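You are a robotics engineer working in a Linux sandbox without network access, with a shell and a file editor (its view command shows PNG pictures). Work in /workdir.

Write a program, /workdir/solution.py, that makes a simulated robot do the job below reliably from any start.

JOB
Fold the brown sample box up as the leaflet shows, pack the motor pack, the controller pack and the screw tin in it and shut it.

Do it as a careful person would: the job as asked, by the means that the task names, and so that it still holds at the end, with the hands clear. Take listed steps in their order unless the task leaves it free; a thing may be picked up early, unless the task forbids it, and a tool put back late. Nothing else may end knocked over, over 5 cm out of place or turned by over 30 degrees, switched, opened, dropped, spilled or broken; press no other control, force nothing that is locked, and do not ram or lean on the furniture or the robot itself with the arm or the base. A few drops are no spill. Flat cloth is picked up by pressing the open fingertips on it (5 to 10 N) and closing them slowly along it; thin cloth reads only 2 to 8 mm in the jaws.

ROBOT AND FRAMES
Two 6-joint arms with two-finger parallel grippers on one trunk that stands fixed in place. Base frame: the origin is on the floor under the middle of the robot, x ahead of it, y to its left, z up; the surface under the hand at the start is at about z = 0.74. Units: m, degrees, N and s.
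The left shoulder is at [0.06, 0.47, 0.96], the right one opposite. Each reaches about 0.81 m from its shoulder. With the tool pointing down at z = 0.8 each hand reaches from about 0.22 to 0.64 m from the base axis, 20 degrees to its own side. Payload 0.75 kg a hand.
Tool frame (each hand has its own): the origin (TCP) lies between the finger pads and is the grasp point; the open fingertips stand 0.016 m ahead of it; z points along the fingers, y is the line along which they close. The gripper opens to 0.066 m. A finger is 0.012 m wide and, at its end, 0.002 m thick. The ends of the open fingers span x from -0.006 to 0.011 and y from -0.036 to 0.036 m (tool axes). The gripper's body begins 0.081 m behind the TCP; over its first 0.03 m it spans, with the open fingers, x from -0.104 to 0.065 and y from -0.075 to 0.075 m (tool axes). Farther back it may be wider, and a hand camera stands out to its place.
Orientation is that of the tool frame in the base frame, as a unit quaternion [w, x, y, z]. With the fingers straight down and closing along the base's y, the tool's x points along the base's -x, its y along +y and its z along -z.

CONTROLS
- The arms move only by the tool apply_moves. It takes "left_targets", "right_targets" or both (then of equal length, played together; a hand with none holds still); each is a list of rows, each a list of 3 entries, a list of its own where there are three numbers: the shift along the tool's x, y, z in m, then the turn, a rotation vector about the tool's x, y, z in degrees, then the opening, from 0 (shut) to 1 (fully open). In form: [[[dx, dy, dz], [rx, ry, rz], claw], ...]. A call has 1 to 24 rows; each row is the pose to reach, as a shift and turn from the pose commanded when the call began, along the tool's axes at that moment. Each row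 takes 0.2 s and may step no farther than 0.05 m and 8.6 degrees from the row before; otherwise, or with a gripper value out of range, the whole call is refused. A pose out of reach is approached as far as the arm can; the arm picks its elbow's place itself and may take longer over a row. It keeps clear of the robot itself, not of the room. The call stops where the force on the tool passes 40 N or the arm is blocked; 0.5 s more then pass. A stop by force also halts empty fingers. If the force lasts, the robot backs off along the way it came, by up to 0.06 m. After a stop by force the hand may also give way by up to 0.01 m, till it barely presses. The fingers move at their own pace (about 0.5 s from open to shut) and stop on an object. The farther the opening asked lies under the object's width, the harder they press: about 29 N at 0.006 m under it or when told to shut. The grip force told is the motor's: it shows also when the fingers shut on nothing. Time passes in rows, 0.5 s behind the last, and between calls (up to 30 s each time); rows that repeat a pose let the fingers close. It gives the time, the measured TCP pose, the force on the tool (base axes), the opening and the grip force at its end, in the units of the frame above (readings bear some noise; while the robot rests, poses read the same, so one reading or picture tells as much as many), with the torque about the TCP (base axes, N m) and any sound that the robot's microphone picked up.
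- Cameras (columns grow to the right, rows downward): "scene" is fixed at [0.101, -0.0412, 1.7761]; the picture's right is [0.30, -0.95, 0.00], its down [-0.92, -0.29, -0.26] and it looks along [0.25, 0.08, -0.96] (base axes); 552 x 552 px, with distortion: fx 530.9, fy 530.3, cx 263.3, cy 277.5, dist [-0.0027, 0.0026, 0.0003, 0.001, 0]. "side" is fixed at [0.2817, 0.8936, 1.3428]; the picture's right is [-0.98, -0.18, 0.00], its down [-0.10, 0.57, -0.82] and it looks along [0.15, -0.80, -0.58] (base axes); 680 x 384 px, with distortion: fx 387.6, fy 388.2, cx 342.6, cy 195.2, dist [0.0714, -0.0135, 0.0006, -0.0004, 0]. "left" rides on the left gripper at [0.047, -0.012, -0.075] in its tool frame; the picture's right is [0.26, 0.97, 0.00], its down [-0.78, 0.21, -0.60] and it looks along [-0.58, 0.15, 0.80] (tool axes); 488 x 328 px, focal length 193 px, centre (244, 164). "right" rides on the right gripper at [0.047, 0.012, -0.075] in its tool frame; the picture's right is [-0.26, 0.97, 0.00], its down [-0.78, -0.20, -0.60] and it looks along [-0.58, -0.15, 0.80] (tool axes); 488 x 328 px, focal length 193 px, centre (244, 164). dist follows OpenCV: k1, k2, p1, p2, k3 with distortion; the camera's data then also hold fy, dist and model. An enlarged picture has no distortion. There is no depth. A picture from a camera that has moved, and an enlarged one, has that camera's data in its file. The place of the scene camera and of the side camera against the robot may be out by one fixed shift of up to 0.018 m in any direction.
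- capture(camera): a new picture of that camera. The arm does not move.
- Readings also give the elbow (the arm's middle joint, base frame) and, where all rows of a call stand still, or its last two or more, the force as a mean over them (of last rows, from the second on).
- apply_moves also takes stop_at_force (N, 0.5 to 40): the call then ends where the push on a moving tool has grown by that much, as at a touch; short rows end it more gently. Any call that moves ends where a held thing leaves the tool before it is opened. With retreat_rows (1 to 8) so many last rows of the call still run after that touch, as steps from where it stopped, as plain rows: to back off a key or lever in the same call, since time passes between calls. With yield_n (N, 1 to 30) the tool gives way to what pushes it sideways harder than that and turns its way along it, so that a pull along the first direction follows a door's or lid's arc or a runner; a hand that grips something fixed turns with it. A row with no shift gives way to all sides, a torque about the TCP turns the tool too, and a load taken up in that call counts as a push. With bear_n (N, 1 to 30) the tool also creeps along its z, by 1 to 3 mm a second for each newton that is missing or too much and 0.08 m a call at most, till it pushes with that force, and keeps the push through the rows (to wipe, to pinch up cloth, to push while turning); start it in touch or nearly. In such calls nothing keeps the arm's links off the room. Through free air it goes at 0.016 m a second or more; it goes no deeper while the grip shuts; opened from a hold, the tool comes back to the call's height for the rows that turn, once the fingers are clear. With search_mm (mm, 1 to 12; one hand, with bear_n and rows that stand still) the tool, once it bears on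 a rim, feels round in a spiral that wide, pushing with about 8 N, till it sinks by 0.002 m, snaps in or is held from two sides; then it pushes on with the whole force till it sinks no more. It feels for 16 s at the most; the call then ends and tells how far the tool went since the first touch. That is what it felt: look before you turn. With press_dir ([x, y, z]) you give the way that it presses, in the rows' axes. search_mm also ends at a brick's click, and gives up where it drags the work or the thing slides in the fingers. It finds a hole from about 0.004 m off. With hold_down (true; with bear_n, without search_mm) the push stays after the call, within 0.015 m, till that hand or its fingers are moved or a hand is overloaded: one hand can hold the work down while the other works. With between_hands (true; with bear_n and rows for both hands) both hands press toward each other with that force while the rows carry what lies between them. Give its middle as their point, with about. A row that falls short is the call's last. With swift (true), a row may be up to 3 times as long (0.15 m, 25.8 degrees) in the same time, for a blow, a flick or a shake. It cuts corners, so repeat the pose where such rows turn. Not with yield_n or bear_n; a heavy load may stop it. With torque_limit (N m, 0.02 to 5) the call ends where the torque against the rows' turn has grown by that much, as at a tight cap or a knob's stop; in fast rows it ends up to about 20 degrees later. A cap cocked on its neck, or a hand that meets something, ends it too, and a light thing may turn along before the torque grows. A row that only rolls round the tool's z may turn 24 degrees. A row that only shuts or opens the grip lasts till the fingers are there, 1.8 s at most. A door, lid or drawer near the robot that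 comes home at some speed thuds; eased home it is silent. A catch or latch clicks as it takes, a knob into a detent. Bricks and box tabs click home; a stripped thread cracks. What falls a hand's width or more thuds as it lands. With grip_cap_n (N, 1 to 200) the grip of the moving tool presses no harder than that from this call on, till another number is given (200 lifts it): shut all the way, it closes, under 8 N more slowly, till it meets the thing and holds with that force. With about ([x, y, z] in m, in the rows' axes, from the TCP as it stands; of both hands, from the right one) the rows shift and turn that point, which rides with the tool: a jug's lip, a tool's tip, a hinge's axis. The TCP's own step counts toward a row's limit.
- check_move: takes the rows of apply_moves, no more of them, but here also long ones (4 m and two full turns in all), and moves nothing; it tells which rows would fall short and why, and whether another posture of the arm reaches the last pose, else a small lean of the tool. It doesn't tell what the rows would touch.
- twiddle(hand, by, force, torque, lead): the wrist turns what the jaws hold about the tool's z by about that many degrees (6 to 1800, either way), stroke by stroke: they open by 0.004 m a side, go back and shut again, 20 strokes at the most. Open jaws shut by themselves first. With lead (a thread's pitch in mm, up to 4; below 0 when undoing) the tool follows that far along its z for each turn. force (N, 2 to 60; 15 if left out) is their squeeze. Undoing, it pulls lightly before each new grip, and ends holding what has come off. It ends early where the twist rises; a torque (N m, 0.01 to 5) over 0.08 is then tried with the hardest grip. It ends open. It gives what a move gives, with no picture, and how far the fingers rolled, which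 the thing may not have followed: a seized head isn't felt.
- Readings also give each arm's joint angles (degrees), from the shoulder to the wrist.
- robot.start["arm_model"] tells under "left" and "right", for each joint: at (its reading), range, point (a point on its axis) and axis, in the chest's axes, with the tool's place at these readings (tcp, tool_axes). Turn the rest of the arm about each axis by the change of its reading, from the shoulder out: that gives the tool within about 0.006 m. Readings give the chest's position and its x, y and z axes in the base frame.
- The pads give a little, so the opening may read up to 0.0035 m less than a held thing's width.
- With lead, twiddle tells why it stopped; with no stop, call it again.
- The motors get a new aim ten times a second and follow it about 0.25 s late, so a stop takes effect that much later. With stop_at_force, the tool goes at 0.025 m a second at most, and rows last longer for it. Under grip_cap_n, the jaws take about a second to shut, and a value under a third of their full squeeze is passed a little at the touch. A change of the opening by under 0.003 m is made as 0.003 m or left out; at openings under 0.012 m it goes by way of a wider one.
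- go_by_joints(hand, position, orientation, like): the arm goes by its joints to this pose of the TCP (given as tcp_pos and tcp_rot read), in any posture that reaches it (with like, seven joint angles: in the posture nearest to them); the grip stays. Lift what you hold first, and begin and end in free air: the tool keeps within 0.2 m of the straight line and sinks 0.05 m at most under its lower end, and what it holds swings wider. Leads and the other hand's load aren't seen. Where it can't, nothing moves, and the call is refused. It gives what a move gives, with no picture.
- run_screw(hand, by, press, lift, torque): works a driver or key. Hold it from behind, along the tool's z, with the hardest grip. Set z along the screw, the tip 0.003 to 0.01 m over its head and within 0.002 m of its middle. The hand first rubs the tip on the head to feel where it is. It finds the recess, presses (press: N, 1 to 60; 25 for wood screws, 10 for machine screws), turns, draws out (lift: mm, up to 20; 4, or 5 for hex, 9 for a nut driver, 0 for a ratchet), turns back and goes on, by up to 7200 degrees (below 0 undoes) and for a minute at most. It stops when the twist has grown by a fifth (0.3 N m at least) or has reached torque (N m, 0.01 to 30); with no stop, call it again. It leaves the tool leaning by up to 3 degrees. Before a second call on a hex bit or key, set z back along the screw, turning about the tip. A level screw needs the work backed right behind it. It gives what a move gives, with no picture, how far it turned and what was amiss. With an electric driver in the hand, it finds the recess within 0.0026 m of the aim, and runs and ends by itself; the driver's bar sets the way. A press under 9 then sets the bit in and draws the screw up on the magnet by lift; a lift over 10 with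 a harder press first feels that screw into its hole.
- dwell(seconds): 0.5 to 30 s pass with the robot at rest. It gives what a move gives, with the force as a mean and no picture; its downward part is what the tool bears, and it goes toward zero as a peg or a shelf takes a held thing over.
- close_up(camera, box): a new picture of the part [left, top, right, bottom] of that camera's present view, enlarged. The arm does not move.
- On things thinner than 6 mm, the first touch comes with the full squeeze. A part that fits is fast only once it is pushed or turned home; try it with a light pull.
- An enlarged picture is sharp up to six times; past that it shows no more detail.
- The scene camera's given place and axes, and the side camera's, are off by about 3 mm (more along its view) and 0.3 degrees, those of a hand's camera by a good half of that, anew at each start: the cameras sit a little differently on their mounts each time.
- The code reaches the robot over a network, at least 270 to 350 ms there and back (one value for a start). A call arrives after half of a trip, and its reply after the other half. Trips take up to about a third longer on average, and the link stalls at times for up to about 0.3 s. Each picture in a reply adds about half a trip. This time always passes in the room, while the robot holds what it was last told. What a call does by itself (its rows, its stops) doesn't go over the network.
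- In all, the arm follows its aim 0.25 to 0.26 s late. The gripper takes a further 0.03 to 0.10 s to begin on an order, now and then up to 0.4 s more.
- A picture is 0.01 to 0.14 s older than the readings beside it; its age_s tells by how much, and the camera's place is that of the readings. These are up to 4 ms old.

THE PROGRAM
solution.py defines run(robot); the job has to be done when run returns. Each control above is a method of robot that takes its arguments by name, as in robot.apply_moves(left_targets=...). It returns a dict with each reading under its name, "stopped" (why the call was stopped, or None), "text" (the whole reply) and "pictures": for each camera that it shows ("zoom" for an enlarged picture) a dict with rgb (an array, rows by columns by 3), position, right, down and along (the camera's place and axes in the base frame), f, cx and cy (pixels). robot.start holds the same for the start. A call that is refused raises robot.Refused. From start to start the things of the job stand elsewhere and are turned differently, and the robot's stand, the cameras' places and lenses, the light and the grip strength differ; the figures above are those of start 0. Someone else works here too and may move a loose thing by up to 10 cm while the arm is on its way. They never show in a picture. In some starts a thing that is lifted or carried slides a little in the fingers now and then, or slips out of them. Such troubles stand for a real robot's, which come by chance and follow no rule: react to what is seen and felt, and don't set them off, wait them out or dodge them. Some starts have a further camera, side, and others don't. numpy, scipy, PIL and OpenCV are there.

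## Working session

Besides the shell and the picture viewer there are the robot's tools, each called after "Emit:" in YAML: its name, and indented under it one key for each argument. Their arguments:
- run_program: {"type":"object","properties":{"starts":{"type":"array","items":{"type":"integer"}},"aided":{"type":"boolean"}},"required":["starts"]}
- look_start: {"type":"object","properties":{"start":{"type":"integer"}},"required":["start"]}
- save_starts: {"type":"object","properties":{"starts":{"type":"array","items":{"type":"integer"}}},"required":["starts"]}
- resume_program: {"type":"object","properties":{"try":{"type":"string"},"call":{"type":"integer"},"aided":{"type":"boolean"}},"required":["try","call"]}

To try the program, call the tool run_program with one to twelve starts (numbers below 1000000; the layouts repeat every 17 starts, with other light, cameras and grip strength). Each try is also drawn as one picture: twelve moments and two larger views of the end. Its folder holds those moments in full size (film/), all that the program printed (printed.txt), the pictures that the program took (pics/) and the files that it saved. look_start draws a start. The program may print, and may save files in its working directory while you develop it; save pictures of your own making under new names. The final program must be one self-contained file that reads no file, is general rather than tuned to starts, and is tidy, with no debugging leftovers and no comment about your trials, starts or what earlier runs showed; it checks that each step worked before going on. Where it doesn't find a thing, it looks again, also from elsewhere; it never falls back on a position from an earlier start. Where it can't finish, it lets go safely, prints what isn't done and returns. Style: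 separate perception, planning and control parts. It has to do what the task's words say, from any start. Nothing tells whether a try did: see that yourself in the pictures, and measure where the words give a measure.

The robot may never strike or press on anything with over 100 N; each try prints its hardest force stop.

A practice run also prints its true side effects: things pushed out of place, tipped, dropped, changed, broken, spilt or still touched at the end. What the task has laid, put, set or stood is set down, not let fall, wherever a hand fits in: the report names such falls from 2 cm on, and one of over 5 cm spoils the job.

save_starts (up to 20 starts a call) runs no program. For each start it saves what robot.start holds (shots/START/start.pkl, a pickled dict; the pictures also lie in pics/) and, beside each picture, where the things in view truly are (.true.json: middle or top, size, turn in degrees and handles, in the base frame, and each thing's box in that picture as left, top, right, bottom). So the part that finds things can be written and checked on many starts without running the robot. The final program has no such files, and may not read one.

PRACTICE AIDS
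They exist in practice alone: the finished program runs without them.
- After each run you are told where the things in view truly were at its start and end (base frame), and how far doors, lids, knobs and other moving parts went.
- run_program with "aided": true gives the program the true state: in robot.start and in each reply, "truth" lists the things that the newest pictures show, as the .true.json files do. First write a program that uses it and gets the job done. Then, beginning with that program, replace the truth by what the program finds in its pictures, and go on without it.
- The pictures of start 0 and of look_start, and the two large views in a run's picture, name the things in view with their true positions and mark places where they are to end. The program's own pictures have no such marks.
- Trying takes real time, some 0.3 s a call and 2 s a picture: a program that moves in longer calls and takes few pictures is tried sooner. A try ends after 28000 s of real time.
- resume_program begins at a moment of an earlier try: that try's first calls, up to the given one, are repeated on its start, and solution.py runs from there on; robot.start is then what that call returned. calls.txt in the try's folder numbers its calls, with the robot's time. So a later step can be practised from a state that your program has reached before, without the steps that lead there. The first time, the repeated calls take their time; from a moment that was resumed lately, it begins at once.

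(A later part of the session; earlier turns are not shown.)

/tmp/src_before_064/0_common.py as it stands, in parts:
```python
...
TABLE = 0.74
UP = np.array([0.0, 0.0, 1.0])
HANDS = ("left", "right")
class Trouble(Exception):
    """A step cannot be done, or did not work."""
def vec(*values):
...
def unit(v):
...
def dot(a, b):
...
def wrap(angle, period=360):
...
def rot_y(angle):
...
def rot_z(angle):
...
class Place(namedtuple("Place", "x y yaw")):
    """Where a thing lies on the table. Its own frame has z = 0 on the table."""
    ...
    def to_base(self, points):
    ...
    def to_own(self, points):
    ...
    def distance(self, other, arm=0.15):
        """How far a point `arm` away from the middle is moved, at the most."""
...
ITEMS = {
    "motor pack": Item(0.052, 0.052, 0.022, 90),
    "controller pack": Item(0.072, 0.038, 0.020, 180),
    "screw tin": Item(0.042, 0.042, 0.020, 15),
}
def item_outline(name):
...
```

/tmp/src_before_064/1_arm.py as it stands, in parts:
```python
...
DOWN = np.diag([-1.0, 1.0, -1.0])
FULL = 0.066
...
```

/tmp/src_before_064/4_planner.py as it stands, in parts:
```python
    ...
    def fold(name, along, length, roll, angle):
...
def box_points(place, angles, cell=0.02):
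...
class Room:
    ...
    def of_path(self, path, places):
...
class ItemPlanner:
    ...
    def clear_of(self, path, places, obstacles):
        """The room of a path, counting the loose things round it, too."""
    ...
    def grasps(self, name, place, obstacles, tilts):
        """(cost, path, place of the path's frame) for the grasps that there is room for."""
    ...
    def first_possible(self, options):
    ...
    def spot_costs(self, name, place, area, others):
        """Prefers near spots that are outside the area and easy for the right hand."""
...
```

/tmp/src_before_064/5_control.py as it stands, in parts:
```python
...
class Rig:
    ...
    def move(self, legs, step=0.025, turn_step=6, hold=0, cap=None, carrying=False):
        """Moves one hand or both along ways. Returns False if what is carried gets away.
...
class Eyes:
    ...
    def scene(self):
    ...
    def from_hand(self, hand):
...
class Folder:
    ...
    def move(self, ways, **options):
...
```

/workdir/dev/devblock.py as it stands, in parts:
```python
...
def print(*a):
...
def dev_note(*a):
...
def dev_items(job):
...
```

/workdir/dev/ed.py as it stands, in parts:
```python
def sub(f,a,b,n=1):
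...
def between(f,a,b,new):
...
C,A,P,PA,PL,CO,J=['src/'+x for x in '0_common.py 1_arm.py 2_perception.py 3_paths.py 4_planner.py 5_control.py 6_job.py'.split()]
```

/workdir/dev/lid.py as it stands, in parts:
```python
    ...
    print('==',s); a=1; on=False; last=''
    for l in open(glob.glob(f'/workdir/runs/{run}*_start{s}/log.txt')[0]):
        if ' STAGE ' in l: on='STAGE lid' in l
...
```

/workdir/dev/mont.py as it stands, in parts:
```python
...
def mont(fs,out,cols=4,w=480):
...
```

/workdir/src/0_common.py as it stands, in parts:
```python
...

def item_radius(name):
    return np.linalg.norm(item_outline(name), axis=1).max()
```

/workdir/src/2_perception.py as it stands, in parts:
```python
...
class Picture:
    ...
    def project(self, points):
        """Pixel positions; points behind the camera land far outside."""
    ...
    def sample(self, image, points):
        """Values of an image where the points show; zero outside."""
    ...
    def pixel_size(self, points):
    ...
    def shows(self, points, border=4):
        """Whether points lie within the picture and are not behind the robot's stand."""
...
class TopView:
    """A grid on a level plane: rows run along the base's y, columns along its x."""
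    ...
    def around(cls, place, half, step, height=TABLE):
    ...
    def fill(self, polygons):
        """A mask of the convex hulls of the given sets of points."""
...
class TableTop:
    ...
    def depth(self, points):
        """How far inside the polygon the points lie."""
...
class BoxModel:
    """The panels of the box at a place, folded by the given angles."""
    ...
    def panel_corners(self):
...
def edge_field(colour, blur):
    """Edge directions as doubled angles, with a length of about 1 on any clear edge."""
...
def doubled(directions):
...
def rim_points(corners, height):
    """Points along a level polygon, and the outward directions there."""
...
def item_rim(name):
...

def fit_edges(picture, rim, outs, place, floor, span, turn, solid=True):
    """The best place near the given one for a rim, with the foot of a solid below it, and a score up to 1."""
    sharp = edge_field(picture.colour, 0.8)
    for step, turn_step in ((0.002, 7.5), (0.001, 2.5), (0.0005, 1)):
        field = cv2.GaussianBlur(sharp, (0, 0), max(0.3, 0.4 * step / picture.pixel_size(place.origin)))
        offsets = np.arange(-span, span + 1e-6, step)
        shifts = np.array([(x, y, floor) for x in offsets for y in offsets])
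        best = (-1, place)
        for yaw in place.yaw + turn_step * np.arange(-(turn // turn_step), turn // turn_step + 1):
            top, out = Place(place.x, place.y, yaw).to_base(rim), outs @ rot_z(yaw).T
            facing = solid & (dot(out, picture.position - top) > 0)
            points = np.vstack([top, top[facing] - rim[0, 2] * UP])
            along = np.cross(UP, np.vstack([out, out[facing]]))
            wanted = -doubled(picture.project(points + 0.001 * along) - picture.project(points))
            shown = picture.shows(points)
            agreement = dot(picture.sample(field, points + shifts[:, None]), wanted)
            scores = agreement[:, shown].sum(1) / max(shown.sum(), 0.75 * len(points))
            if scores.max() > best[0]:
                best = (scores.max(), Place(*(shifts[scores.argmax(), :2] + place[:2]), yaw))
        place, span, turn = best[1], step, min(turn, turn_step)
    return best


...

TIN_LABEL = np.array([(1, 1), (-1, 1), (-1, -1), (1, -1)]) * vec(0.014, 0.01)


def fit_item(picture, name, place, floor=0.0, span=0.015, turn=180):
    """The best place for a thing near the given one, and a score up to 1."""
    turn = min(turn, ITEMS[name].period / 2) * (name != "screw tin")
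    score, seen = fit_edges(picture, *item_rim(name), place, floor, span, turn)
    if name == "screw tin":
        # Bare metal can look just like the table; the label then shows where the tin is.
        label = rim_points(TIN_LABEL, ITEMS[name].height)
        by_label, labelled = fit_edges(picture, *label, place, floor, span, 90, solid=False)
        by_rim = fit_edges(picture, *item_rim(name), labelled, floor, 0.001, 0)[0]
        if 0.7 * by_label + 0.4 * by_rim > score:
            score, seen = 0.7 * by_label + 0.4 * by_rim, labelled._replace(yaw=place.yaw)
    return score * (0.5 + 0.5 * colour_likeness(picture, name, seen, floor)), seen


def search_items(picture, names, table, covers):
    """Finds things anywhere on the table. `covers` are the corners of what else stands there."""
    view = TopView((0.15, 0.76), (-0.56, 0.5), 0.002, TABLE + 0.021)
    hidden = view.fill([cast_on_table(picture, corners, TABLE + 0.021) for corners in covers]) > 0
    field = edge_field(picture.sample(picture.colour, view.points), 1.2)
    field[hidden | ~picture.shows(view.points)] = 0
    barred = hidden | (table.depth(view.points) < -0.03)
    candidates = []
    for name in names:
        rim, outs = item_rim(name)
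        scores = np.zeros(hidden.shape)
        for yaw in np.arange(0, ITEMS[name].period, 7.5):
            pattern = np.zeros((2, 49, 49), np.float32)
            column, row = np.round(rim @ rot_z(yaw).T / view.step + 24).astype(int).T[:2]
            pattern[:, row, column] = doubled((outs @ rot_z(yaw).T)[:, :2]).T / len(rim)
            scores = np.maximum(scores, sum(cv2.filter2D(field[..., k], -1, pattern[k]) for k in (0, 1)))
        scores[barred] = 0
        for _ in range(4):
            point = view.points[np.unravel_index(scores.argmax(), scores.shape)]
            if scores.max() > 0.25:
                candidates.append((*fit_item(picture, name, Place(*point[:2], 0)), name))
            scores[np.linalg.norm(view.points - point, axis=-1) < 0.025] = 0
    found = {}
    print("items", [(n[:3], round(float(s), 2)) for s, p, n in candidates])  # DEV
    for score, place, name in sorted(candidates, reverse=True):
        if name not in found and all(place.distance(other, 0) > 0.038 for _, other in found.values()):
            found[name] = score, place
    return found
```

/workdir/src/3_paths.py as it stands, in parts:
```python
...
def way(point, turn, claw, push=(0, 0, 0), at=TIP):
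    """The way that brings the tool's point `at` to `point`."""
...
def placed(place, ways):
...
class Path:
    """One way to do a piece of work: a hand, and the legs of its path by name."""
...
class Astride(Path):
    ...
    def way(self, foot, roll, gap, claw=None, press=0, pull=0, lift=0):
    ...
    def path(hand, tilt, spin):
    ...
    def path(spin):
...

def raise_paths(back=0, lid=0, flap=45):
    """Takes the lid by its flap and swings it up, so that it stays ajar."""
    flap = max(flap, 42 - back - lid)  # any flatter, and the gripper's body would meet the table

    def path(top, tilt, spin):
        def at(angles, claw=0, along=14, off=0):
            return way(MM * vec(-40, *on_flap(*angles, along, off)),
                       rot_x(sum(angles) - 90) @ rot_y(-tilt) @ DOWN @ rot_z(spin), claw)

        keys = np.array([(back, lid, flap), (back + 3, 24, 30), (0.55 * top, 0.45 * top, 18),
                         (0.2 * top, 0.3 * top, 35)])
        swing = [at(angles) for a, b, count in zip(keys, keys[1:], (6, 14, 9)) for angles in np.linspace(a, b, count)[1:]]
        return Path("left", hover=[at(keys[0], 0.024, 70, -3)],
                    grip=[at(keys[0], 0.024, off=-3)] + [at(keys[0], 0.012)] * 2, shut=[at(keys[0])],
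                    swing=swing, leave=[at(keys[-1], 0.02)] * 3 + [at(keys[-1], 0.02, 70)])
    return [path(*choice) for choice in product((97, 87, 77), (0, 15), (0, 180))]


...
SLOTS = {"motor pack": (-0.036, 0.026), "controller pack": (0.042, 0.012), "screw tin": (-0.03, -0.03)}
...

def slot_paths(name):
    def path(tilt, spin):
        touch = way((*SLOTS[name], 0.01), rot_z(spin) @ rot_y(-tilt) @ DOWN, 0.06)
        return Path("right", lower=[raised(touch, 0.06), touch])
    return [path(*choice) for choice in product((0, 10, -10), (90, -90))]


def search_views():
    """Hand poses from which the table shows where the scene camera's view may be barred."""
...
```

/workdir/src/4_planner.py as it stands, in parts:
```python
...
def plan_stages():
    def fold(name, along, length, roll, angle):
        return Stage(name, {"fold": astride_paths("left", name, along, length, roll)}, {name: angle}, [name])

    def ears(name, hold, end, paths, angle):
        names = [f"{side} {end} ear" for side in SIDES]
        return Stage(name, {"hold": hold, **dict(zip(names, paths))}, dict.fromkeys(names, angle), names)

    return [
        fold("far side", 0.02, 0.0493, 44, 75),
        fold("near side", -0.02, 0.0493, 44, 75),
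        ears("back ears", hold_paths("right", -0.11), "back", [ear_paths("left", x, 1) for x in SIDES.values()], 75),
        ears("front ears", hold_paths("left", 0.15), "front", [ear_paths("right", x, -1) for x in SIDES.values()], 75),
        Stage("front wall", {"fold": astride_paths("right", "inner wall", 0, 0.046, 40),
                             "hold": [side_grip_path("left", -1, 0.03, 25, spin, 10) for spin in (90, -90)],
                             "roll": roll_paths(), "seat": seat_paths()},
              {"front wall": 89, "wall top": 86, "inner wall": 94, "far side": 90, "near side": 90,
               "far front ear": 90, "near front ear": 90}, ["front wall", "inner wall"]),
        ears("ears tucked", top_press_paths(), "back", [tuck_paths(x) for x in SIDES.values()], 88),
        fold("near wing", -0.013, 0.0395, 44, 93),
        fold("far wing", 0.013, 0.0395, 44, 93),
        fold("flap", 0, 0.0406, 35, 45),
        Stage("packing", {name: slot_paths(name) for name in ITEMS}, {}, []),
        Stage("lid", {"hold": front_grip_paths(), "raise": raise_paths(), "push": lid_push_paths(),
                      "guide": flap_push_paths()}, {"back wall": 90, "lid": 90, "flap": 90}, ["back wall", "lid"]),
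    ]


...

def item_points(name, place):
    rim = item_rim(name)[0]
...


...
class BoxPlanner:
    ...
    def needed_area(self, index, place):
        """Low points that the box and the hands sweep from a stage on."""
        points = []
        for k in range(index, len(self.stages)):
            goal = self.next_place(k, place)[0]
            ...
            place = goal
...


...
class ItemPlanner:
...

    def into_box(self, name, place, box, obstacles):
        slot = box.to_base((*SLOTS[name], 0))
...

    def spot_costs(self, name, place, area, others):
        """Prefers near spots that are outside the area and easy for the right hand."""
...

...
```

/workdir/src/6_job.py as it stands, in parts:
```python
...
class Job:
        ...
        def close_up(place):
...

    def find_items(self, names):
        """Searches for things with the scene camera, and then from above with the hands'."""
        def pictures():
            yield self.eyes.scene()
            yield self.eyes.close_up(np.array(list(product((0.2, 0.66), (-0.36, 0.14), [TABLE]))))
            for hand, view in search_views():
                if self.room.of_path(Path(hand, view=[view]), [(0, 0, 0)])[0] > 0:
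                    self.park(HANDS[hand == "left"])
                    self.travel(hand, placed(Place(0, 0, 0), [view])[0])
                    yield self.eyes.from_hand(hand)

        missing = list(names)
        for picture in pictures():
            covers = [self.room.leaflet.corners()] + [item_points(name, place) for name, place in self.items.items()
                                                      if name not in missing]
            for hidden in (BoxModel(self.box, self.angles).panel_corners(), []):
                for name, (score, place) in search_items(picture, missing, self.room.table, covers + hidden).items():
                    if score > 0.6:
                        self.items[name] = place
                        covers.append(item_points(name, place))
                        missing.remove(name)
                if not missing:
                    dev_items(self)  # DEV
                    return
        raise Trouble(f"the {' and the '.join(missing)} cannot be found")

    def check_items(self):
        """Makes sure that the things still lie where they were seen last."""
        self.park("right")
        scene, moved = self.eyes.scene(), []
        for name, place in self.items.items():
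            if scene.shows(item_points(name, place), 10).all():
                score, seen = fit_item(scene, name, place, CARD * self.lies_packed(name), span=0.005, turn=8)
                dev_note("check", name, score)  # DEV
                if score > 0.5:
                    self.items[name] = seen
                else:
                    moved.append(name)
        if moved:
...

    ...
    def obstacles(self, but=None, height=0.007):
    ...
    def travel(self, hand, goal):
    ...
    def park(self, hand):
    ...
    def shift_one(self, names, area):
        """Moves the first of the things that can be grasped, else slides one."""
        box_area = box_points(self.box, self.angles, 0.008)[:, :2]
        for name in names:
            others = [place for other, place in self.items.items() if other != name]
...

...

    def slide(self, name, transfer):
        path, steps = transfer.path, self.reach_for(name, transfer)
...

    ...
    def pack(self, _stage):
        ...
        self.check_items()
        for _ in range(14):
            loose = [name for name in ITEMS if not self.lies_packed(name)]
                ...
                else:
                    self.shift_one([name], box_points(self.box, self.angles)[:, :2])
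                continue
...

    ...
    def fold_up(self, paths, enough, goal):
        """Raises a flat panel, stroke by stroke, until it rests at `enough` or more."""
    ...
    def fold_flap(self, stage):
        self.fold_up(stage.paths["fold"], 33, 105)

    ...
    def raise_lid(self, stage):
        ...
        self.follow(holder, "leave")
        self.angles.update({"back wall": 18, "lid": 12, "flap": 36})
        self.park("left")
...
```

```bash
cd /workdir && ls runs/064_start16/pics/{49,50,51}*.png; cat dev/mont.py; python3 - <<'E'
import sys; sys.path.insert(0,'dev')
from mont import mont
import cv2,numpy as np
fs=['493_right','500_zoom','510_right','507_right']
ims=[]
import glob
for f in fs:
    g=glob.glob('runs/064_start16/pics/'+f+'.png')
    if g: ims.append(g[0])
mont(ims,'v/m.png',2,560)
E
```

```text
runs/064_start16/pics/499_zoom.png
runs/064_start16/pics/500_left.png
runs/064_start16/pics/507_zoom.png
runs/064_start16/pics/508_left.png
runs/064_start16/pics/510_zoom.png
runs/064_start16/pics/511_scene.png
runs/064_start16/pics/514_right.png
import sys,glob
from PIL import Image, ImageDraw
def mont(fs,out,cols=4,w=480):
    ims=[Image.open(f).convert('RGB') for f in fs]
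    ims=[im.resize((w,int(im.height*w/im.width)),Image.LANCZOS) for im in ims]
    rows=[ims[i:i+cols] for i in range(0,len(ims),cols)]
    H=sum(max(i.height for i in r) for r in rows)
    W=Image.new('RGB',(w*min(cols,len(ims)),H)); y=0;k=0
    for r in rows:
        for j,im in enumerate(r):
            W.paste(im,(j*w,y)); ImageDraw.Draw(W).text((j*w+3,y+3),fs[k].split('/')[-1][:-4],fill=(255,0,0)); k+=1
        y+=max(i.height for i in r)
    W.save(out)
if __name__=='__main__':
    run=sys.argv[1]
    d=sorted(glob.glob('/workdir/runs/*'))[-1] if run=='-' else glob.glob(f'/workdir/runs/{run}*')[0]
    sel=sys.argv[2] if len(sys.argv)>2 else ':'
    fs=[f for f in sorted(glob.glob(d+'/pics/*.png')) if not f.split('/')[-1].startswith('000')]
    if ':' in sel: fs=eval('fs[%s]'%sel)
    else: fs=[fs[int(i)] for i in sel.split(',')]
    print(d,len(fs))
    mont(fs,'/workdir/v/m.png',int(sys.argv[3]) if len(sys.argv)>3 else 4,int(sys.argv[4]) if len(sys.argv)>4 else 400)Traceback (most recent call last):
    fh = fp.fileno()
         ^^^^^^^^^
AttributeError: '_idat' object has no attribute 'fileno'

During handling of the above exception, another exception occurred:

Traceback (most recent call last):
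  File "<stdin>", line 10, in <module>
  File "/workdir/dev/mont.py", line 13, in mont
    W.save(out)
    ~~~~~~^^^^^
ValueError: cannot write empty image
```

```bash
cd /workdir && ls runs/064_start16/pics/*.png | sed 's/.*\///' | sort -n | awk -F_ '$1>800 && $1<900' | tr '\n' ' '; grep -n -m3 "" runs/064_start16/calls.txt; python3 - <<'E'
import glob,json
fs=sorted(glob.glob('/workdir/runs/064_start16/pics/*.png'),key=lambda f:int(f.split('/')[-1].split('_')[0]))
calls=[l.split() for l in open('/workdir/runs/064_start16/calls.txt') if l[0].isdigit()]
caps=[int(c[0]) for c in calls if c[-1] in('capture','close_up')]
fs=[f for f in fs if not f.split('/')[-1].startswith('000')]
print(len(caps),len(fs))
for c,f in zip(caps,fs):
    if 490<c<515: print(c,f.split('/')[-1])
E
```

```text
802_scene.png 803_zoom.png 805_right.png 808_right.png 810_right.png 812_right.png 815_right.png 820_scene.png 821_zoom.png 824_right.png 829_scene.png 830_zoom.png 832_right.png 835_right.png 837_right.png 839_right.png 842_right.png 847_scene.png 848_zoom.png 850_right.png 853_right.png 855_right.png 857_right.png 860_right.png 865_scene.png 866_zoom.png 868_right.png 871_right.png 873_right.png 875_right.png 878_right.png 883_scene.png 884_zoom.png 886_right.png 889_right.png 891_right.png 893_right.png 896_right.png 1:1 2.4 s go_by_joints
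2:2 4.8 s go_by_joints
3:3 5.2 s capture
493 493
493 544_right.png
499 550_scene.png
500 551_zoom.png
502 553_right.png
505 556_right.png
507 558_right.png
510 561_right.png
```

```bash
cd /workdir && python3 - <<'E'
import sys; sys.path.insert(0,'dev')
from mont import mont
mont(['runs/064_start16/pics/'+f+'.png' for f in ['544_right','551_zoom','558_right','561_right']],'v/m.png',2,560)
E
```

```text
(no output)
```

View /workdir/v/m.png

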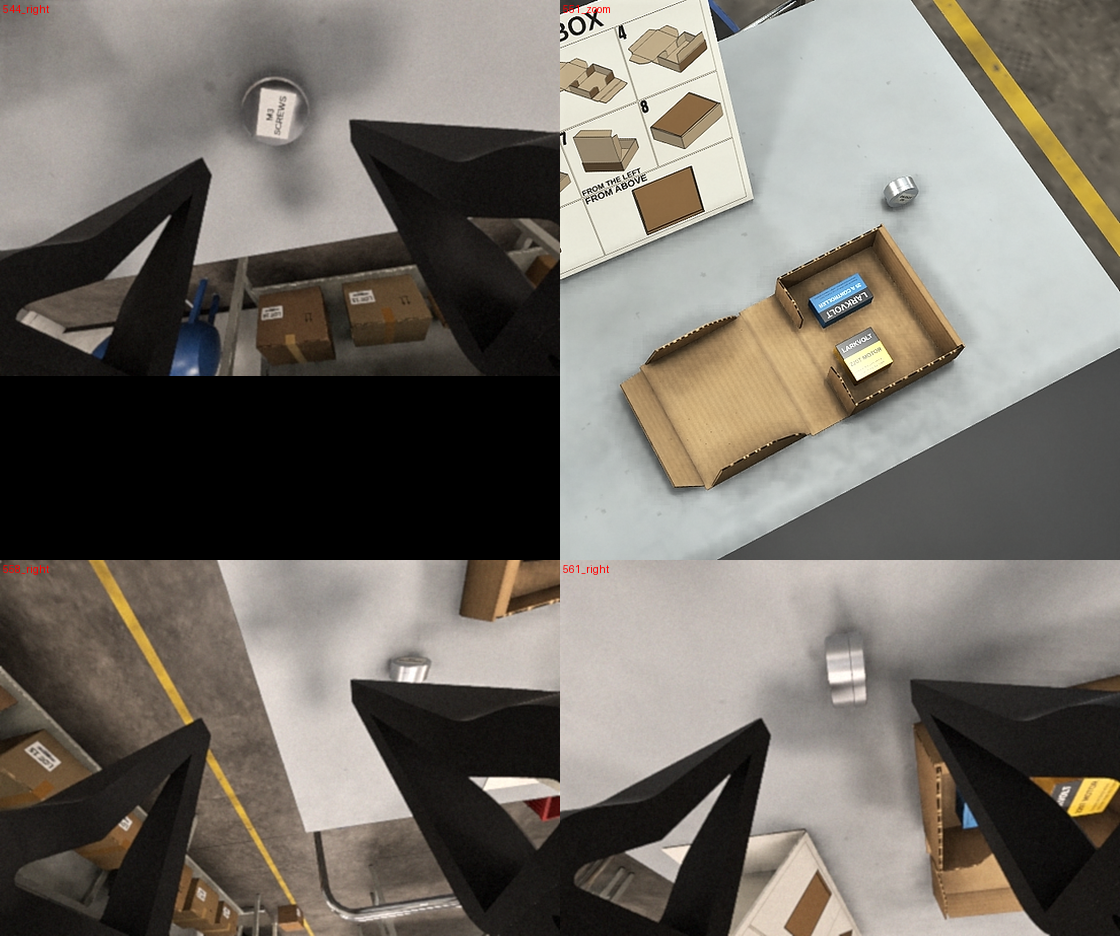

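```bash
cd /workdir && for f in runs/0[456]*/log.txt; do n=$(grep -c " carried " $f); [ $n -gt 0 ] && echo "$f $n"; done | awk '{s+=$2; c++} END{print c" runs", s" carries"}'; grep -H -B1 -E " carried .* False" runs/0[456]*/log.txt | grep -v "^--" | grep -v 064_start16/log.txt.[5-9][1-9] | grep -v "064_start16/log.txt.1[0-9][0-9][0-9]" | sed -E 's/runs\///; s/\/log.txt//; s/ lag \[[^]]*\] F \[[^]]*\]//; s/; the commanded.*//' | cut -c1-150 | grep -v "064_start16.[5-9]" | head -50
```

```text
50 runs 275 carries
057_start6-51 shift_one/carry r op 0.0/10 
057_start6:51 carried screw tin 0.0 False 0.0
062_start10-374 pack/carry r op 0.0/12 
062_start10:374 carried controller pack 0.0 False 0.0
063_start0-357 pack/carry r op 0.0/22 
063_start0:357 carried controller pack 0.0 False 0.0
063_start0-379 shift_one/carry r op 0.0/1  STOP stopped in row 8 (right hand): the held thing left the tool
063_start0:379 carried screw tin 0.0407 False 0.0
063_start5-41 shift_one/carry r op 0.0/6 
063_start5:41 carried controller pack 0.0 False 0.0
063_start5-414 pack/carry r op 0.0/0  STOP stopped in row 6 (right hand): the held thing left the tool
063_start5:414 carried screw tin 0.0409 False 0.0
064_start16-475 pack/carry r op 0.0/3 
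064_start16:475 carried controller pack 0.0 False 0.0
064_start16-496 pack/carry r op 0.0/0  STOP stopped in row 9 (right hand): the held thing left the tool
064_start16:496 carried screw tin 0.0407 False 0.0
```

```bash
cd /workdir && rm -rf /tmp/src_before_065 && cp -r src /tmp/src_before_065 && cat dev/ed.py && cat dev/exp.py | head -40 && cat dev/t_it3.py && cat dev/load.py | head -50
```

```text
def sub(f,a,b,n=1):
    f='/workdir/'+f; s=open(f).read(); assert s.count(a)>=1,(f,a); open(f,'w').write(s.replace(a,b) if n==0 else s.replace(a,b,n))
def between(f,a,b,new):
    f='/workdir/'+f; s=open(f).read(); i=s.index(a); j=s.index(b,i+len(a)) if b else len(s); open(f,'w').write(s[:i]+new+s[j:])
C,A,P,PA,PL,CO,J=['src/'+x for x in '0_common.py 1_arm.py 2_perception.py 3_paths.py 4_planner.py 5_control.py 6_job.py'.split()]
def lid1(job):
    st=job.stages[-1]; job.angles.update({"back wall":0,"lid":0}); print("angles",dev_short(job.angles))
    holder=job.approach(st.paths["hold"]); job.pinch(holder,18); job.follow(holder,"hold")
    ps=raise_paths(job.angles["flap"]); print("rooms",[int(job.room.of_path(p,[job.box])[0]) for p in ps])
    lifter=job.approach(ps); print("chosen",ps.index(lifter)); job.pinch(lifter,14)
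    sw=lifter.legs["swing"]
    for a,b in ((0,5),(5,11),(11,15),(15,19),(19,22),(22,99)):
        job.rig.move({"left":placed(job.box,sw[a:b])},step=0.015,turn_step=5); dev_fresh(job,"back wall","lid","flap")
    job.follow(lifter,"leave",step=0.015); job.follow(holder,"leave"); job.park("left")
    job.angles.update({"back wall":18,"lid":19}); dev_fresh(job,"back wall","lid","flap")
    job.look("right",["back wall","lid"]); job.look("right",["flap"]); dev_mark(job,"raised")
import sys,re,time; sys.path.insert(0,'/workdir/dev')
from t_items import *
S=src(5); S.print=lambda *a: cand.append(a[1])
for s in (0,1,2,3,4,5,6,7,9,10,11):
    K=ck(S,'057',s); d=f'/workdir/runs/057_start{s}'; T=truth(s); f=sorted(glob.glob(d+'/pics/*scene.png'))[2]; cand=[]
    p=S.Picture(pic(f),K['whites']['scene']).moved(K['err']); t=time.time()
    r=S.search_items(p,S.ITEMS,K['table'],S.BoxModel(K['own']['box'],{}).panel_corners()+[K['leaflet'].corners()])
    best=[round(float(v[0]),2) for v in r.values()]
    print(s,[(n[:3],round(float(sc),2),int(np.hypot(*(np.array(pl[:2])-T[n]['centre'][:2]))*1000)) for n,(sc,pl) in r.items()],'false',sorted([c for c in cand[0] if c[1] not in best],key=lambda c:-c[1])[:2],round(time.time()-t,1))
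import glob,json,pickle,numpy as np,sys,types
from PIL import Image
np.set_printoptions(precision=4,suppress=True,linewidth=200)
def src(upto=9,dev=False):
    m=types.ModuleType('S'); sys.modules['S']=m
    for f in sorted(glob.glob('/workdir/src/[0-9]*.py')):
        if int(f.split('/')[-1][0])<=upto: exec(compile(open(f).read(),f,'exec'),m.__dict__)
    return m
def pic(f):
    c=json.load(open(f[:-4]+'.json')); c={k:(np.array(v) if isinstance(v,list) else v) for k,v in c.items()}
    c['rgb']=np.array(Image.open(f).convert('RGB')); return c
def truth(i):
    T={}
    for f in glob.glob(f'/workdir/shots/{i}/pics/*.true.json'):
        for t in json.load(open(f))['things']: T[t['name']]=t
    return T
def sheet(ims,cols,out='/workdir/v/m.png',w=None):
    import cv2
    ims=[np.dstack([i]*3) if i.ndim==2 else i for i in ims]
    if w: ims=[cv2.resize(i,(w,int(i.shape[0]*w/i.shape[1])),interpolation=cv2.INTER_AREA if w<i.shape[1] else cv2.INTER_CUBIC) for i in ims]
    h=max(i.shape[0] for i in ims); W=max(i.shape[1] for i in ims); o=np.zeros((h*-(-len(ims)//cols),W*cols,3),np.uint8)
    for k,i in enumerate(ims): o[k//cols*h:k//cols*h+i.shape[0],k%cols*W:k%cols*W+i.shape[1]]=np.clip(i,0,255)
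    Image.fromarray(o).save(out)
```

```bash
cd /workdir && python3 dev/lg.py 064 7 "front wall" 90 | sed -n '28,90p' | cut -c1-130
```

```text
250 LOOK [0.401 -0.057 1.283] vs true [3.9 0. ] -0.7 tilt 0 240/242 [('front wall', 61, 49.0), ('inner wall', 119, 26.7)]
254 LOOK [0.401 -0.057 1.272] vs true [3.9 -0.3] -0.7 tilt 0 380/396 []
255 unroll/hold l lag [0 1 0] F [-2 4 25] op 45.9/0
257 unroll/sweep+leave r lag [0 3 3] F [2 3 -1] op 0.0/25 FW=-0 WT=30 IW=16
258 unroll/sweep+leave r lag [0 -1 0] F [1 0 -2] op 0.0/24 FW=14 WT=18 IW=19
259 unroll/leave l lag [0 0 -1] F [0 1 -3] op 45.9/0
263 TRUE [('front wall', 14.5, 4), ('wall top', 17.5, 4), ('inner wall', 19.4, 4)] tilt 0
264 LOOK [0.402 -0.058 1.344] vs true [4.7 -0.1] -0.7 tilt 0 160/163 [('front wall', 19, 14.5), ('inner wall', 33, 19.4)]
268 LOOK [0.402 -0.058 1.327] vs true [4.6 -0.1] -0.7 tilt 0 340/351 []
269 pinch/grip l lag [3 2 0] F [-3 4 1] op 11.8/0
270 pinch/shut l lag [4 1 1] F [-2 2 1] op 1.9/33 NS=89
271 hold l lag [4 1 0] F [-1 2 17] op 1.9/33
275 LOOK [0.406 -0.057 1.707] vs true [4.2 0.7] -0.3 tilt 0 350/354 []
276 approach/hover r lag [0 1 0] F [-3 0 2] op 0.0/26
277 lift r lag [3 -3 2] F [-1 -2 -2] op 0.0/26 FW=27 WT=53 IW=34 NS=87 NFE=79
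278 lift r lag [1 -1 0] F [-5 -2 1] op 60.3/0 FW=25 WT=29 IW=26 NS=90 NFE=83
279 over r lag [9 -6 0] F [8 1 -3] op 47.4/2 WT=33 FS=82
280 down r lag [3 -4 -2] F [4 0 -3] op 35.5/0 FW=14 WT=29 FS=79 FFE=73 NFE=80
281 round r lag [-1 -5 -5] F [-4 -2 1] op 31.8/0 FW=11 WT=18 IW=22 FS=71 NFE=76
282 round r lag [-1 -4 -4] F [-3 -2 2] op 23.7/0 FS=69 FFE=90
283 close r lag [2 0 1] F [-4 -5 1] op 13.7/0 FFE=101
284 pinch_double_wall/sink r lag [0 -3 0] F [-6 -6 9] op 25.5/0 FFE=86
285 pinch_double_wall/pinch r lag [2 -2 0] F [5 4 -2] op 5.9/0
286 pinch_double_wall/shut r lag [2 -1 0] F [6 5 -4] op 0.7/33 FFE=89
286 TRUE [('wall top', 18.2, 0), ('inner wall', 21.7, 0)] tilt 1
286 front wall, attempt 2: the fingers have not closed on the double wall
287 clear_hands/withdraw r lag [2 -1 1] F [0 0 -2] op 17.0/0 FFE=77
288 clear_hands/withdraw l lag [6 3 1] F [0 0 -1] op 17.8/0 FW=15 NS=76 NBE=68
291 LOOK [0.412 -0.057 2.701] vs true [4.5 0.1] -0.3 tilt 0 238/242 [('front wall', 19, 14.8), ('inner wall', 36, 21.7)]
295 LOOK [0.411 -0.057 2.66 ] vs true [4.4 0.1] -0.3 tilt 0 348/357 []
296 pinch/grip l lag [1 1 2] F [-3 4 1] op 11.8/0
297 pinch/shut l lag [2 0 3] F [-2 4 2] op 1.9/33 NS=89
298 hold l lag [3 -1 3] F [0 1 15] op 1.9/33
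302 LOOK [0.415 -0.058 2.821] vs true [5. 0.2] -0.2 tilt 0 342/347 []
303 approach/hover r lag [1 -3 0] F [-4 -1 1] op 0.0/25
304 lift r lag [5 -4 2] F [-1 -2 -1] op 0.0/24 FW=25 WT=53 IW=34 NS=87 NFE=79
305 lift r lag [3 -3 2] F [-5 -2 1] op 59.9/0 WT=29 IW=26 NS=90 NFE=84
306 over r lag [10 -7 1] F [8 0 -3] op 48.1/1 WT=32 FS=81
307 down r lag [4 -7 -3] F [4 1 -2] op 35.5/1 FW=14 WT=35 IW=28 FS=74 FFE=68 NFE=80
308 round r lag [1 -6 -4] F [-4 -3 0] op 31.8/0 FW=12 WT=29 IW=25 FS=64 FFE=74 NFE=76
309 round r lag [1 -5 -3] F [-4 -3 1] op 24.1/0 FFE=91
310 close r lag [4 -3 2] F [-6 -5 1] op 14.1/0 FFE=97
311 pinch_double_wall/sink r lag [2 -4 0] F [-6 -8 9] op 25.5/0 FFE=88
312 pinch_double_wall/pinch r lag [1 0 -1] F [1 0 2] op 5.2/0 FFE=100 STOP stopped in row 4 (right hand): the held thing left the 
313 pinch_double_wall/pinch l lag [1 0 2] F [3 -5 9] op 1.9/33 | r lag [0 -1 -1] F [5 3 0] op 5.2/0 FFE=97
314 pinch_double_wall/shut r lag [-1 -2 -3] F [5 5 -3] op 0.0/30 FFE=90
314 TRUE [('wall top', 29.0, 0), ('inner wall', 25.1, 0)] tilt 0
314 front wall, attempt 3: the fingers have not closed on the double wall
315 clear_hands/withdraw r lag [-1 -1 -2] F [0 0 -2] op 15.9/0 FFE=77
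316 clear_hands/withdraw l lag [-1 0 -4] F [1 0 -1] op 17.8/0 FW=15 NS=76
319 LOOK [0.414 -0.058 3.444] vs true [4.2 0.1] -0.6 tilt 0 191/248 [('front wall', 22, 14.6), ('inner wall', 48, 25.1)]
324 LOOK [0.414 -0.058 3.517] vs true [4.5 0.1] -0.5 tilt 0 275/347 []
325 pinch/grip l lag [-2 0 0] F [-3 4 2] op 11.8/0
326 pinch/shut l lag [0 -1 1] F [-2 2 2] op 1.9/34 NS=89
327 hold l lag [0 -1 0] F [-1 -1 16] op 1.9/33
331 LOOK [0.415 -0.059 3.693] vs true [5.1 0.1] -0.3 tilt 0 253/355 []
332 lift r lag [5 -3 1] F [0 -3 -2] op 0.0/23 FW=26 WT=53 IW=34 NS=87 NFE=78
333 lift r lag [1 -1 2] F [-4 -3 2] op 59.6/0 WT=29 IW=26 FS=65 NS=90 NFE=84
334 over r lag [11 -8 -1] F [8 0 -3] op 47.4/2 WT=32 FS=77
335 down r lag [3 -6 -3] F [1 -1 -1] op 35.2/1 FW=14 WT=42 IW=31 FS=75 FFE=68 NFE=80
336 round r lag [-2 -5 -8] F [-4 -2 2] op 31.4/0 FW=11 WT=27 IW=25 FS=72 FFE=74 NFE=76
337 round r lag [-1 -3 -4] F [-4 -3 0] op 24.4/0 FS=68 FFE=88
338 close r lag [0 -1 3] F [-5 -6 1] op 13.7/0 FFE=98
```

```bash
cd /workdir && python3 - <<'E'
import sys; sys.path.insert(0,'dev')
from ed import *
# geometry
sub(C,'''def item_radius(name):''','''def on_edge(name, points):
    """Where a thing's points are when it stands on its edge, with its faces across its own y."""
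    x, y, z = np.transpose(points)
    return np.c_[x, ITEMS[name].height / 2 - z, y + ITEMS[name].width / 2]


def item_radius(name):''')
# perception
between(P,'def fit_edges(','TIN_LABEL =','''def top_and_foot(rim, outs, solid=True):
    """The edges that show of a level rim and of the solid below it: points, and directions along them."""
    def edges(picture, place):
        top, out = place.to_base(rim), outs @ place.turn.T
        facing = solid & (dot(out, picture.position - top) > 0)
        return np.vstack([top, top[facing] - rim[0, 2] * UP]), np.cross(UP, np.vstack([out, out[facing]]))
    return edges


def contour(corners):
    """The same for the outline of a convex body."""
    def edges(picture, place):
        points = place.to_base(corners)
        ring = points[cv2.convexHull(picture.project(points).astype(np.float32), returnPoints=False)[:, 0]]
        sides = np.roll(ring, -1, 0) - ring
        counts = (np.linalg.norm(sides, axis=1) / 0.005).astype(int) + 1
        shares = np.concatenate([(np.arange(count) + 0.5) / count for count in counts])
        ring, sides = np.repeat(ring, counts, 0), np.repeat(sides, counts, 0)
        return ring + shares[:, None] * sides, unit(sides)
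    return edges


def fit_edges(picture, edges, place, floor, span, turn):
    """The best place near the given one for a body with such edges, and a score up to 1."""
    sharp = edge_field(picture.colour, 0.8)
    for step, turn_step in ((0.002, 7.5), (0.001, 2.5), (0.0005, 1)):
        field = cv2.GaussianBlur(sharp, (0, 0), max(0.3, 0.4 * step / picture.pixel_size(place.origin)))
        offsets = np.arange(-span, span + 1e-6, step)
        shifts = np.array([(x, y, floor) for x in offsets for y in offsets])
        best = (-1, place)
        for yaw in place.yaw + turn_step * np.arange(-(turn // turn_step), turn // turn_step + 1):
            points, along = edges(picture, place._replace(yaw=yaw))
            wanted = -doubled(picture.project(points + 0.001 * along) - picture.project(points))
            shown = picture.shows(points)
            agreement = dot(picture.sample(field, points + shifts[:, None]), wanted)
            scores = agreement[:, shown].sum(1) / max(shown.sum(), 0.75 * len(points))
            if scores.max() > best[0]:
                best = (scores.max(), Place(*(shifts[scores.argmax(), :2] + place[:2]), yaw))
        place, span, turn = best[1], step, min(turn, turn_step)
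    return best


def top_points(name):
    return np.vstack([item_rim(name)[0] * (size, size, 1) for size in (0.25, 0.5, 0.75)])


def colour_likeness(picture, name, points):
    """From 0.5 to 1: the motor pack is mostly yellow, the controller pack blue and the tin neither.

    Glare washes a top's colours out; it then counts as nearly right, unless another's colour shows.
    """
    red, green, blue = picture.sample(picture.colour, points).T
    total = red + green + blue + 0.1
    shares = {"motor pack": (2 * green - red - blue > 0.08 * total).mean() / 0.3,
              "controller pack": (blue - red > 0.06 * total).mean() / 0.25}
    other = max(share for owner, share in shares.items() if owner != name)
    shares["screw tin"] = ((np.abs(blue - red) < 0.08 * total) & (total > 2.4)).mean() / 0.2
    glare = min(1, (total > 3.35).mean() / 0.5)
    return 0.5 + 0.5 * min(1, max(shares[name], 0.8 * glare * (1 - other)))


''')
between(P,'def fit_item(','def search_items(','''def fit_item(picture, name, place, floor=0.0, span=0.015, turn=180):
    """The best place near the given one for a thing that lies flat, and a score up to 1."""
    turn = min(turn, ITEMS[name].period / 2) * (name != "screw tin")
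    edges = top_and_foot(*item_rim(name))
    score, seen = fit_edges(picture, edges, place, floor, span, turn)
    if name == "screw tin":
        # Bare metal can look just like the table; the label then shows where the tin is.
        label = top_and_foot(*rim_points(TIN_LABEL, ITEMS[name].height), solid=False)
        by_label, labelled = fit_edges(picture, label, place, floor, span, 90)
        by_rim = fit_edges(picture, edges, labelled, floor, 0.001, 0)[0]
        if 0.7 * by_label + 0.4 * by_rim > score:
            score, seen = 0.7 * by_label + 0.4 * by_rim, labelled._replace(yaw=place.yaw)
    return score * colour_likeness(picture, name, seen.to_base(top_points(name)) + floor * UP), seen


def fit_standing(picture, name, place, span=0.024, turn=90):
    """The same for a thing that stands on its edge."""
    corners = np.vstack([np.insert(item_outline(name), 2, z, 1) for z in (0, ITEMS[name].height)])
    score, seen = fit_edges(picture, contour(on_edge(name, corners)), place, 0, span, turn)
    inside = on_edge(name, top_points(name) * (1, 1, 0.5))
    return score * colour_likeness(picture, name, seen.to_base(inside)), seen


Sighting = namedtuple("Sighting", "score place stands name")


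def sight_item(picture, name, place):
    flat = Sighting(*fit_item(picture, name, place), False, name)
    if 0.3 < flat.score < 0.72:
        standing = Sighting(*fit_standing(picture, name, flat.place), True, name)
        if standing.score > max(0.7, flat.score + 0.1):
            return standing
    return flat


''')
sub(P,'candidates.append((*fit_item(picture, name, Place(*point[:2], 0)), name))','candidates.append(sight_item(picture, name, Place(*point[:2], 0)))')
between(P,'    found = {}\n    print("items"',None,'''    found = {}
    print("items", [(n[:3] + "S" * st, round(float(s), 2)) for s, p, st, n in candidates])  # DEV
    for each in sorted(candidates, reverse=True):
        if each.name not in found and all(each.place.distance(other.place, 0) > 0.038 for other in found.values()):
            found[each.name] = each
    return list(found.values())


''')
# paths
sub(PA,'''def slot_paths(name):''','''def topple_path(hand, name, tilt, spin):
    """Pushes a thing that stands on its edge over, toward y."""
    def at(y, z, claw=0.012):
        return way((0, y, z), rot_z(spin) @ rot_y(-tilt) @ DOWN, claw)

    top, face = ITEMS[name].width, -ITEMS[name].height / 2
    return Path(hand, hover=[at(0, top + 0.04, FULL)],
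                sweep=[at(face - 0.022, top + 0.015), at(face - 0.022, 0.7 * top), at(face + 0.016, 0.7 * top)],
                leave=[at(face + 0.01, top + 0.03)])


def slot_paths(name):''')
sub(PA,'def raise_paths(back=0, lid=0, flap=45):','def raise_paths(back=0, lid=0, flap=62):')
sub(PA,'''keys = np.array([(back, lid, flap), (back + 3, 24, 30), (0.55 * top, 0.45 * top, 18),
                         (0.2 * top, 0.3 * top, 35)])''','''keys = np.array([(back, lid, flap), (back + 3, 24, 45), (0.55 * top, 0.45 * top, 18),
                         (0.2 * top, 0.3 * top, 55)])''')
# planner
sub(PL,'fold("flap", 0, 0.0406, 35, 45)','fold("flap", 0, 0.0406, 35, 62)')
sub(PL,'''def item_points(name, place):''','''def footprint(place, angles):
    """Points on the table that lie under the box."""
    view = TopView.around(place, 0.34, 0.008)
    return view.points[view.fill(BoxModel(place, angles).panel_corners()) > 0]


def item_points(name, place):''')
sub(PL,'''        points = []
        for k in range(index, len(self.stages)):''','''        points = [footprint(place, self.shapes[index])]
        for k in range(index, len(self.stages)):''')
between(PL,'    def into_box(','    def spot_costs(','''    @staticmethod
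    def free_slot(name, taken):
        """The thing's own slot, or the spot nearest to it that is clear of the `taken` points (box frame)."""
        half = vec(ITEMS[name].width, ITEMS[name].length) / 2
        spots = np.array(list(product(np.arange(-0.12, 0.12, 0.004), repeat=2))) + SLOTS[name]
        inside = (spots - half > (-0.0625, -0.056)).all(1) & (spots + half < (0.0625, 0.064)).all(1)
        free = (np.abs(taken[:, None, :2] - spots) > half + (0.013, 0.004)).any(2).all(0)
        if not (inside & free).any():
            raise Trouble(f"there is no room for the {name}")
        return min(spots[inside & free], key=lambda spot: np.hypot(*(spot - SLOTS[name])))

    def into_box(self, name, place, box, obstacles):
        points = box.to_own(obstacles.data)
        slot = box.to_base((*self.free_slot(name, points[(np.abs(points[:, :2]) < (0.08, 0.06)).all(1)]), 0))
        goals = [Place(*slot[:2], box.yaw + spin) for spin in (90, -90)]
        return self.first_possible([
            (cost + abs(wrap(goal.yaw - start.yaw)) / 120 + max(20 - room, 0) / 8, path, start, goal)
            for cost, path, start in self.grasps(name, place, obstacles, (0, 10, -10, 20, -20))
            for goal, room in zip(goals, self.room.of_path(path, goals)) if room > 3])

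    def topple(self, name, place, obstacles):
        """Tips a thing that stands on its edge over, toward the side where it has room to lie."""
        item, options = ITEMS[name], []
        for start in (place, place._replace(yaw=place.yaw + 180)):
            fallen = Place(*start.to_base((0, (item.height + item.width) / 2, 0))[:2], start.yaw)
            gap = min(obstacles.query(item_points(name, fallen))[0].min(), self.room.table.depth(vec(*fallen)), 0.03)
            for hand, tilt, spin in product(HANDS, (0, 20), range(0, 360, 90)):
                path = topple_path(hand, name, tilt, spin)
                room = self.clear_of(path, start, obstacles)[0]
                if room > 4:
                    options.append((tilt / 20 + max(20 - room, 0) / 8 - 200 * gap, path, start, start))
        return self.first_possible(options)

''')
# job
between(J,'    def find_items(','    def check_items(','''    def find_items(self, names):
        """Finds things, and lays those flat that stand on their edges."""
        for _ in range(4):
            names = [each.name for each in self.sight_items(names) if each.stands]
            if not names:
                return
            self.topple(names[0])
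        raise Trouble(f"the {names[0]} cannot be laid flat")

    def sight_items(self, names):
        """Searches for things with the scene camera, and then from above with the hands'."""
        def pictures():
            yield self.eyes.scene()
            yield self.eyes.close_up(np.array(list(product((0.2, 0.66), (-0.36, 0.14), [TABLE]))))
            for hand, view in search_views():
                if self.room.of_path(Path(hand, view=[view]), [(0, 0, 0)])[0] > 0:
                    self.park(HANDS[hand == "left"])
                    self.travel(hand, placed(Place(0, 0, 0), [view])[0])
                    yield self.eyes.from_hand(hand)

        missing, found = list(names), []
        for picture in pictures():
            covers = [self.room.leaflet.corners()] + [item_points(name, place) for name, place in self.items.items()
                                                      if name not in missing]
            for hidden in (BoxModel(self.box, self.angles).panel_corners(), []):
                for each in search_items(picture, missing, self.room.table, covers + hidden):
                    if each.score > 0.6:
                        self.items[each.name] = each.place
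                        covers.append(item_points(each.name, each.place))
                        missing.remove(each.name)
                        found.append(each)
                if not missing:
                    dev_items(self)  # DEV
                    return found
        raise Trouble(f"the {' and the '.join(missing)} cannot be found")

''')
sub(J,'''        box_area = box_points(self.box, self.angles, 0.008)[:, :2]
''','''        box_area = footprint(self.box, self.angles)[:, :2]
''')
sub(J,'self.shift_one([name], box_points(self.box, self.angles)[:, :2])','self.shift_one([name], footprint(self.box, self.angles)[:, :2])')
sub(J,'''    def slide(self, name, transfer):''','''    def topple(self, name):
        transfer = self.item_planner.topple(name, self.items[name], self.obstacles(name))
        if not transfer:
            raise Trouble(f"no hand can get at the {name}")
        path, start = transfer.path, transfer.steps[0]
        self.park(HANDS[path.hand == "left"])
        self.travel(path.hand, placed(start, path.legs["hover"])[0])
        score, seen = fit_standing(self.eyes.from_hand(path.hand), name, start, 0.015, 23)
        dev_note("topple", name, score, np.subtract(seen, start))  # DEV
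        if score > 0.55:
            self.rig.move({path.hand: placed(seen, path.legs["sweep"] + path.legs["leave"])}, step=0.005)
        self.park(path.hand)

    def slide(self, name, transfer):''')
sub(J,'for _ in range(14):','for _ in range(10):')
sub(J,'self.fold_up(stage.paths["fold"], 33, 105)','self.fold_up(stage.paths["fold"], 54, 130)')
sub(J,'{"back wall": 18, "lid": 12, "flap": 36}','{"back wall": 18, "lid": 12, "flap": 45}')
E
cat dev/t_items.py | head -20; cat dev/t_it2.py; grep -n "def ck" -A8 dev/*.py | head -20
```

```text
import sys,re; sys.path.insert(0,'/workdir/dev')
from load import *
def ck(S,run,s,k=0):
    import builtins; builtins._DEVG=S.__dict__
    return pickle.load(open(glob.glob(f'/workdir/runs/{run}*_start{s}/check{k}.pkl')[0],'rb'))
def hand_pics(S,run,s,word):
    """hand pictures taken for log lines 'reach'/'laid', with true camera place"""
    d=glob.glob(f'/workdir/runs/{run}*_start{s}')[0]; K=ck(S,run,s)
    calls=[l.split()[-1] for l in open(d+'/calls.txt')]; fs=[f for f in sorted(glob.glob(d+'/pics/*.png')) if '/000_' not in f]
    for l in open(d+'/log.txt'):
        m=re.match(r'(\d+) (reach|laid) (\w+ \w+) ([\d.]+)',l)
        if m and re.search(word,m.group(3)):
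            n=int(m.group(1)); f=fs[sum(c in('capture','close_up') for c in calls[:n])-1]; hand='left' if 'left' in f else 'right'
            data=pic(f); p=S.Picture(data,K['whites'][hand]); arm=K['arms'][hand]
            c0=pickle.load(open('/workdir/shots/0/start.pkl','rb')); w,x,y,z=c0[hand+'_tcp_rot']; R0=S.Rotation.from_quat([x,y,z,w]).as_matrix(); q=S.Picture(c0['pictures'][hand],np.ones(3))
            R=p.axes.T@q.axes@R0; t=p.position-R@(R0.T@(q.position-c0[hand+'_tcp_pos']))
            j=arm.linkage.solve(t,R)[0]; p=p.moved(arm.misalignment.camera_error(j,p.position)); p.file=f; p.tcp=arm.linkage.pose(arm.misalignment.true_joints(j))
            yield n,m.group(2),m.group(3),float(m.group(4)),p,K
if __name__=='__main__':
    import cv2
import sys,re,time; sys.path.insert(0,'/workdir/dev')
from t_items import *
S=src(5); out={}; t=time.time(); data=[]
for s in (0,1,2,3,4,5,6,7,9,10,11):
    k=0
    for n,w,name,sc,p,K in hand_pics(S,'057',s,''):
        k+=name=='screw tin'
        if name=='screw tin' and k>4: continue
        tcp,R=p.tcp; c=tcp+R@S.TIP; tilt=R[:2,2]/-R[2,2]; pl=S.Place(c[0],c[1],S.atan(R[1,1],R[0,1])+90); fl=0.003*(n>400 and w=='laid')
        score,fit=S.fit_item(p,name,pl,fl,span=.02,turn=15); out.setdefault(name,[]).append((round(score,2),round(S.colour_likeness(p,name,fit,fl),1)))
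        if name=='screw tin': data.append((p,fit,fl))
for k,v in out.items(): print(k,' '.join(f'{a:.2f}'+('' if b==1 else f'({b})') for a,b in sorted(v)))
print(time.time()-t)
for a in (13.5,14.5,15.5):
    print(a,[round(float(np.mean([S.fit_edges(p,*S.rim_points(np.array([(1,1),(-1,1),(-1,-1),(1,-1)])*[a/1000,b/1000],.02),f,fl,.002,90,False)[0] for p,f,fl in data])),2) for b in (8.5,9.5,10.5)])
dev/t_items.py:3:def ck(S,run,s,k=0):
dev/t_items.py-4-    import builtins; builtins._DEVG=S.__dict__
dev/t_items.py-5-    return pickle.load(open(glob.glob(f'/workdir/runs/{run}*_start{s}/check{k}.pkl')[0],'rb'))
dev/t_items.py-6-def hand_pics(S,run,s,word):
dev/t_items.py-7-    """hand pictures taken for log lines 'reach'/'laid', with true camera place"""
dev/t_items.py-8-    d=glob.glob(f'/workdir/runs/{run}*_start{s}')[0]; K=ck(S,run,s)
dev/t_items.py-9-    calls=[l.split()[-1] for l in open(d+'/calls.txt')]; fs=[f for f in sorted(glob.glob(d+'/pics/*.png')) if '/000_' not in f]
dev/t_items.py-10-    for l in open(d+'/log.txt'):
dev/t_items.py-11-        m=re.match(r'(\d+) (reach|laid) (\w+ \w+) ([\d.]+)',l)
```

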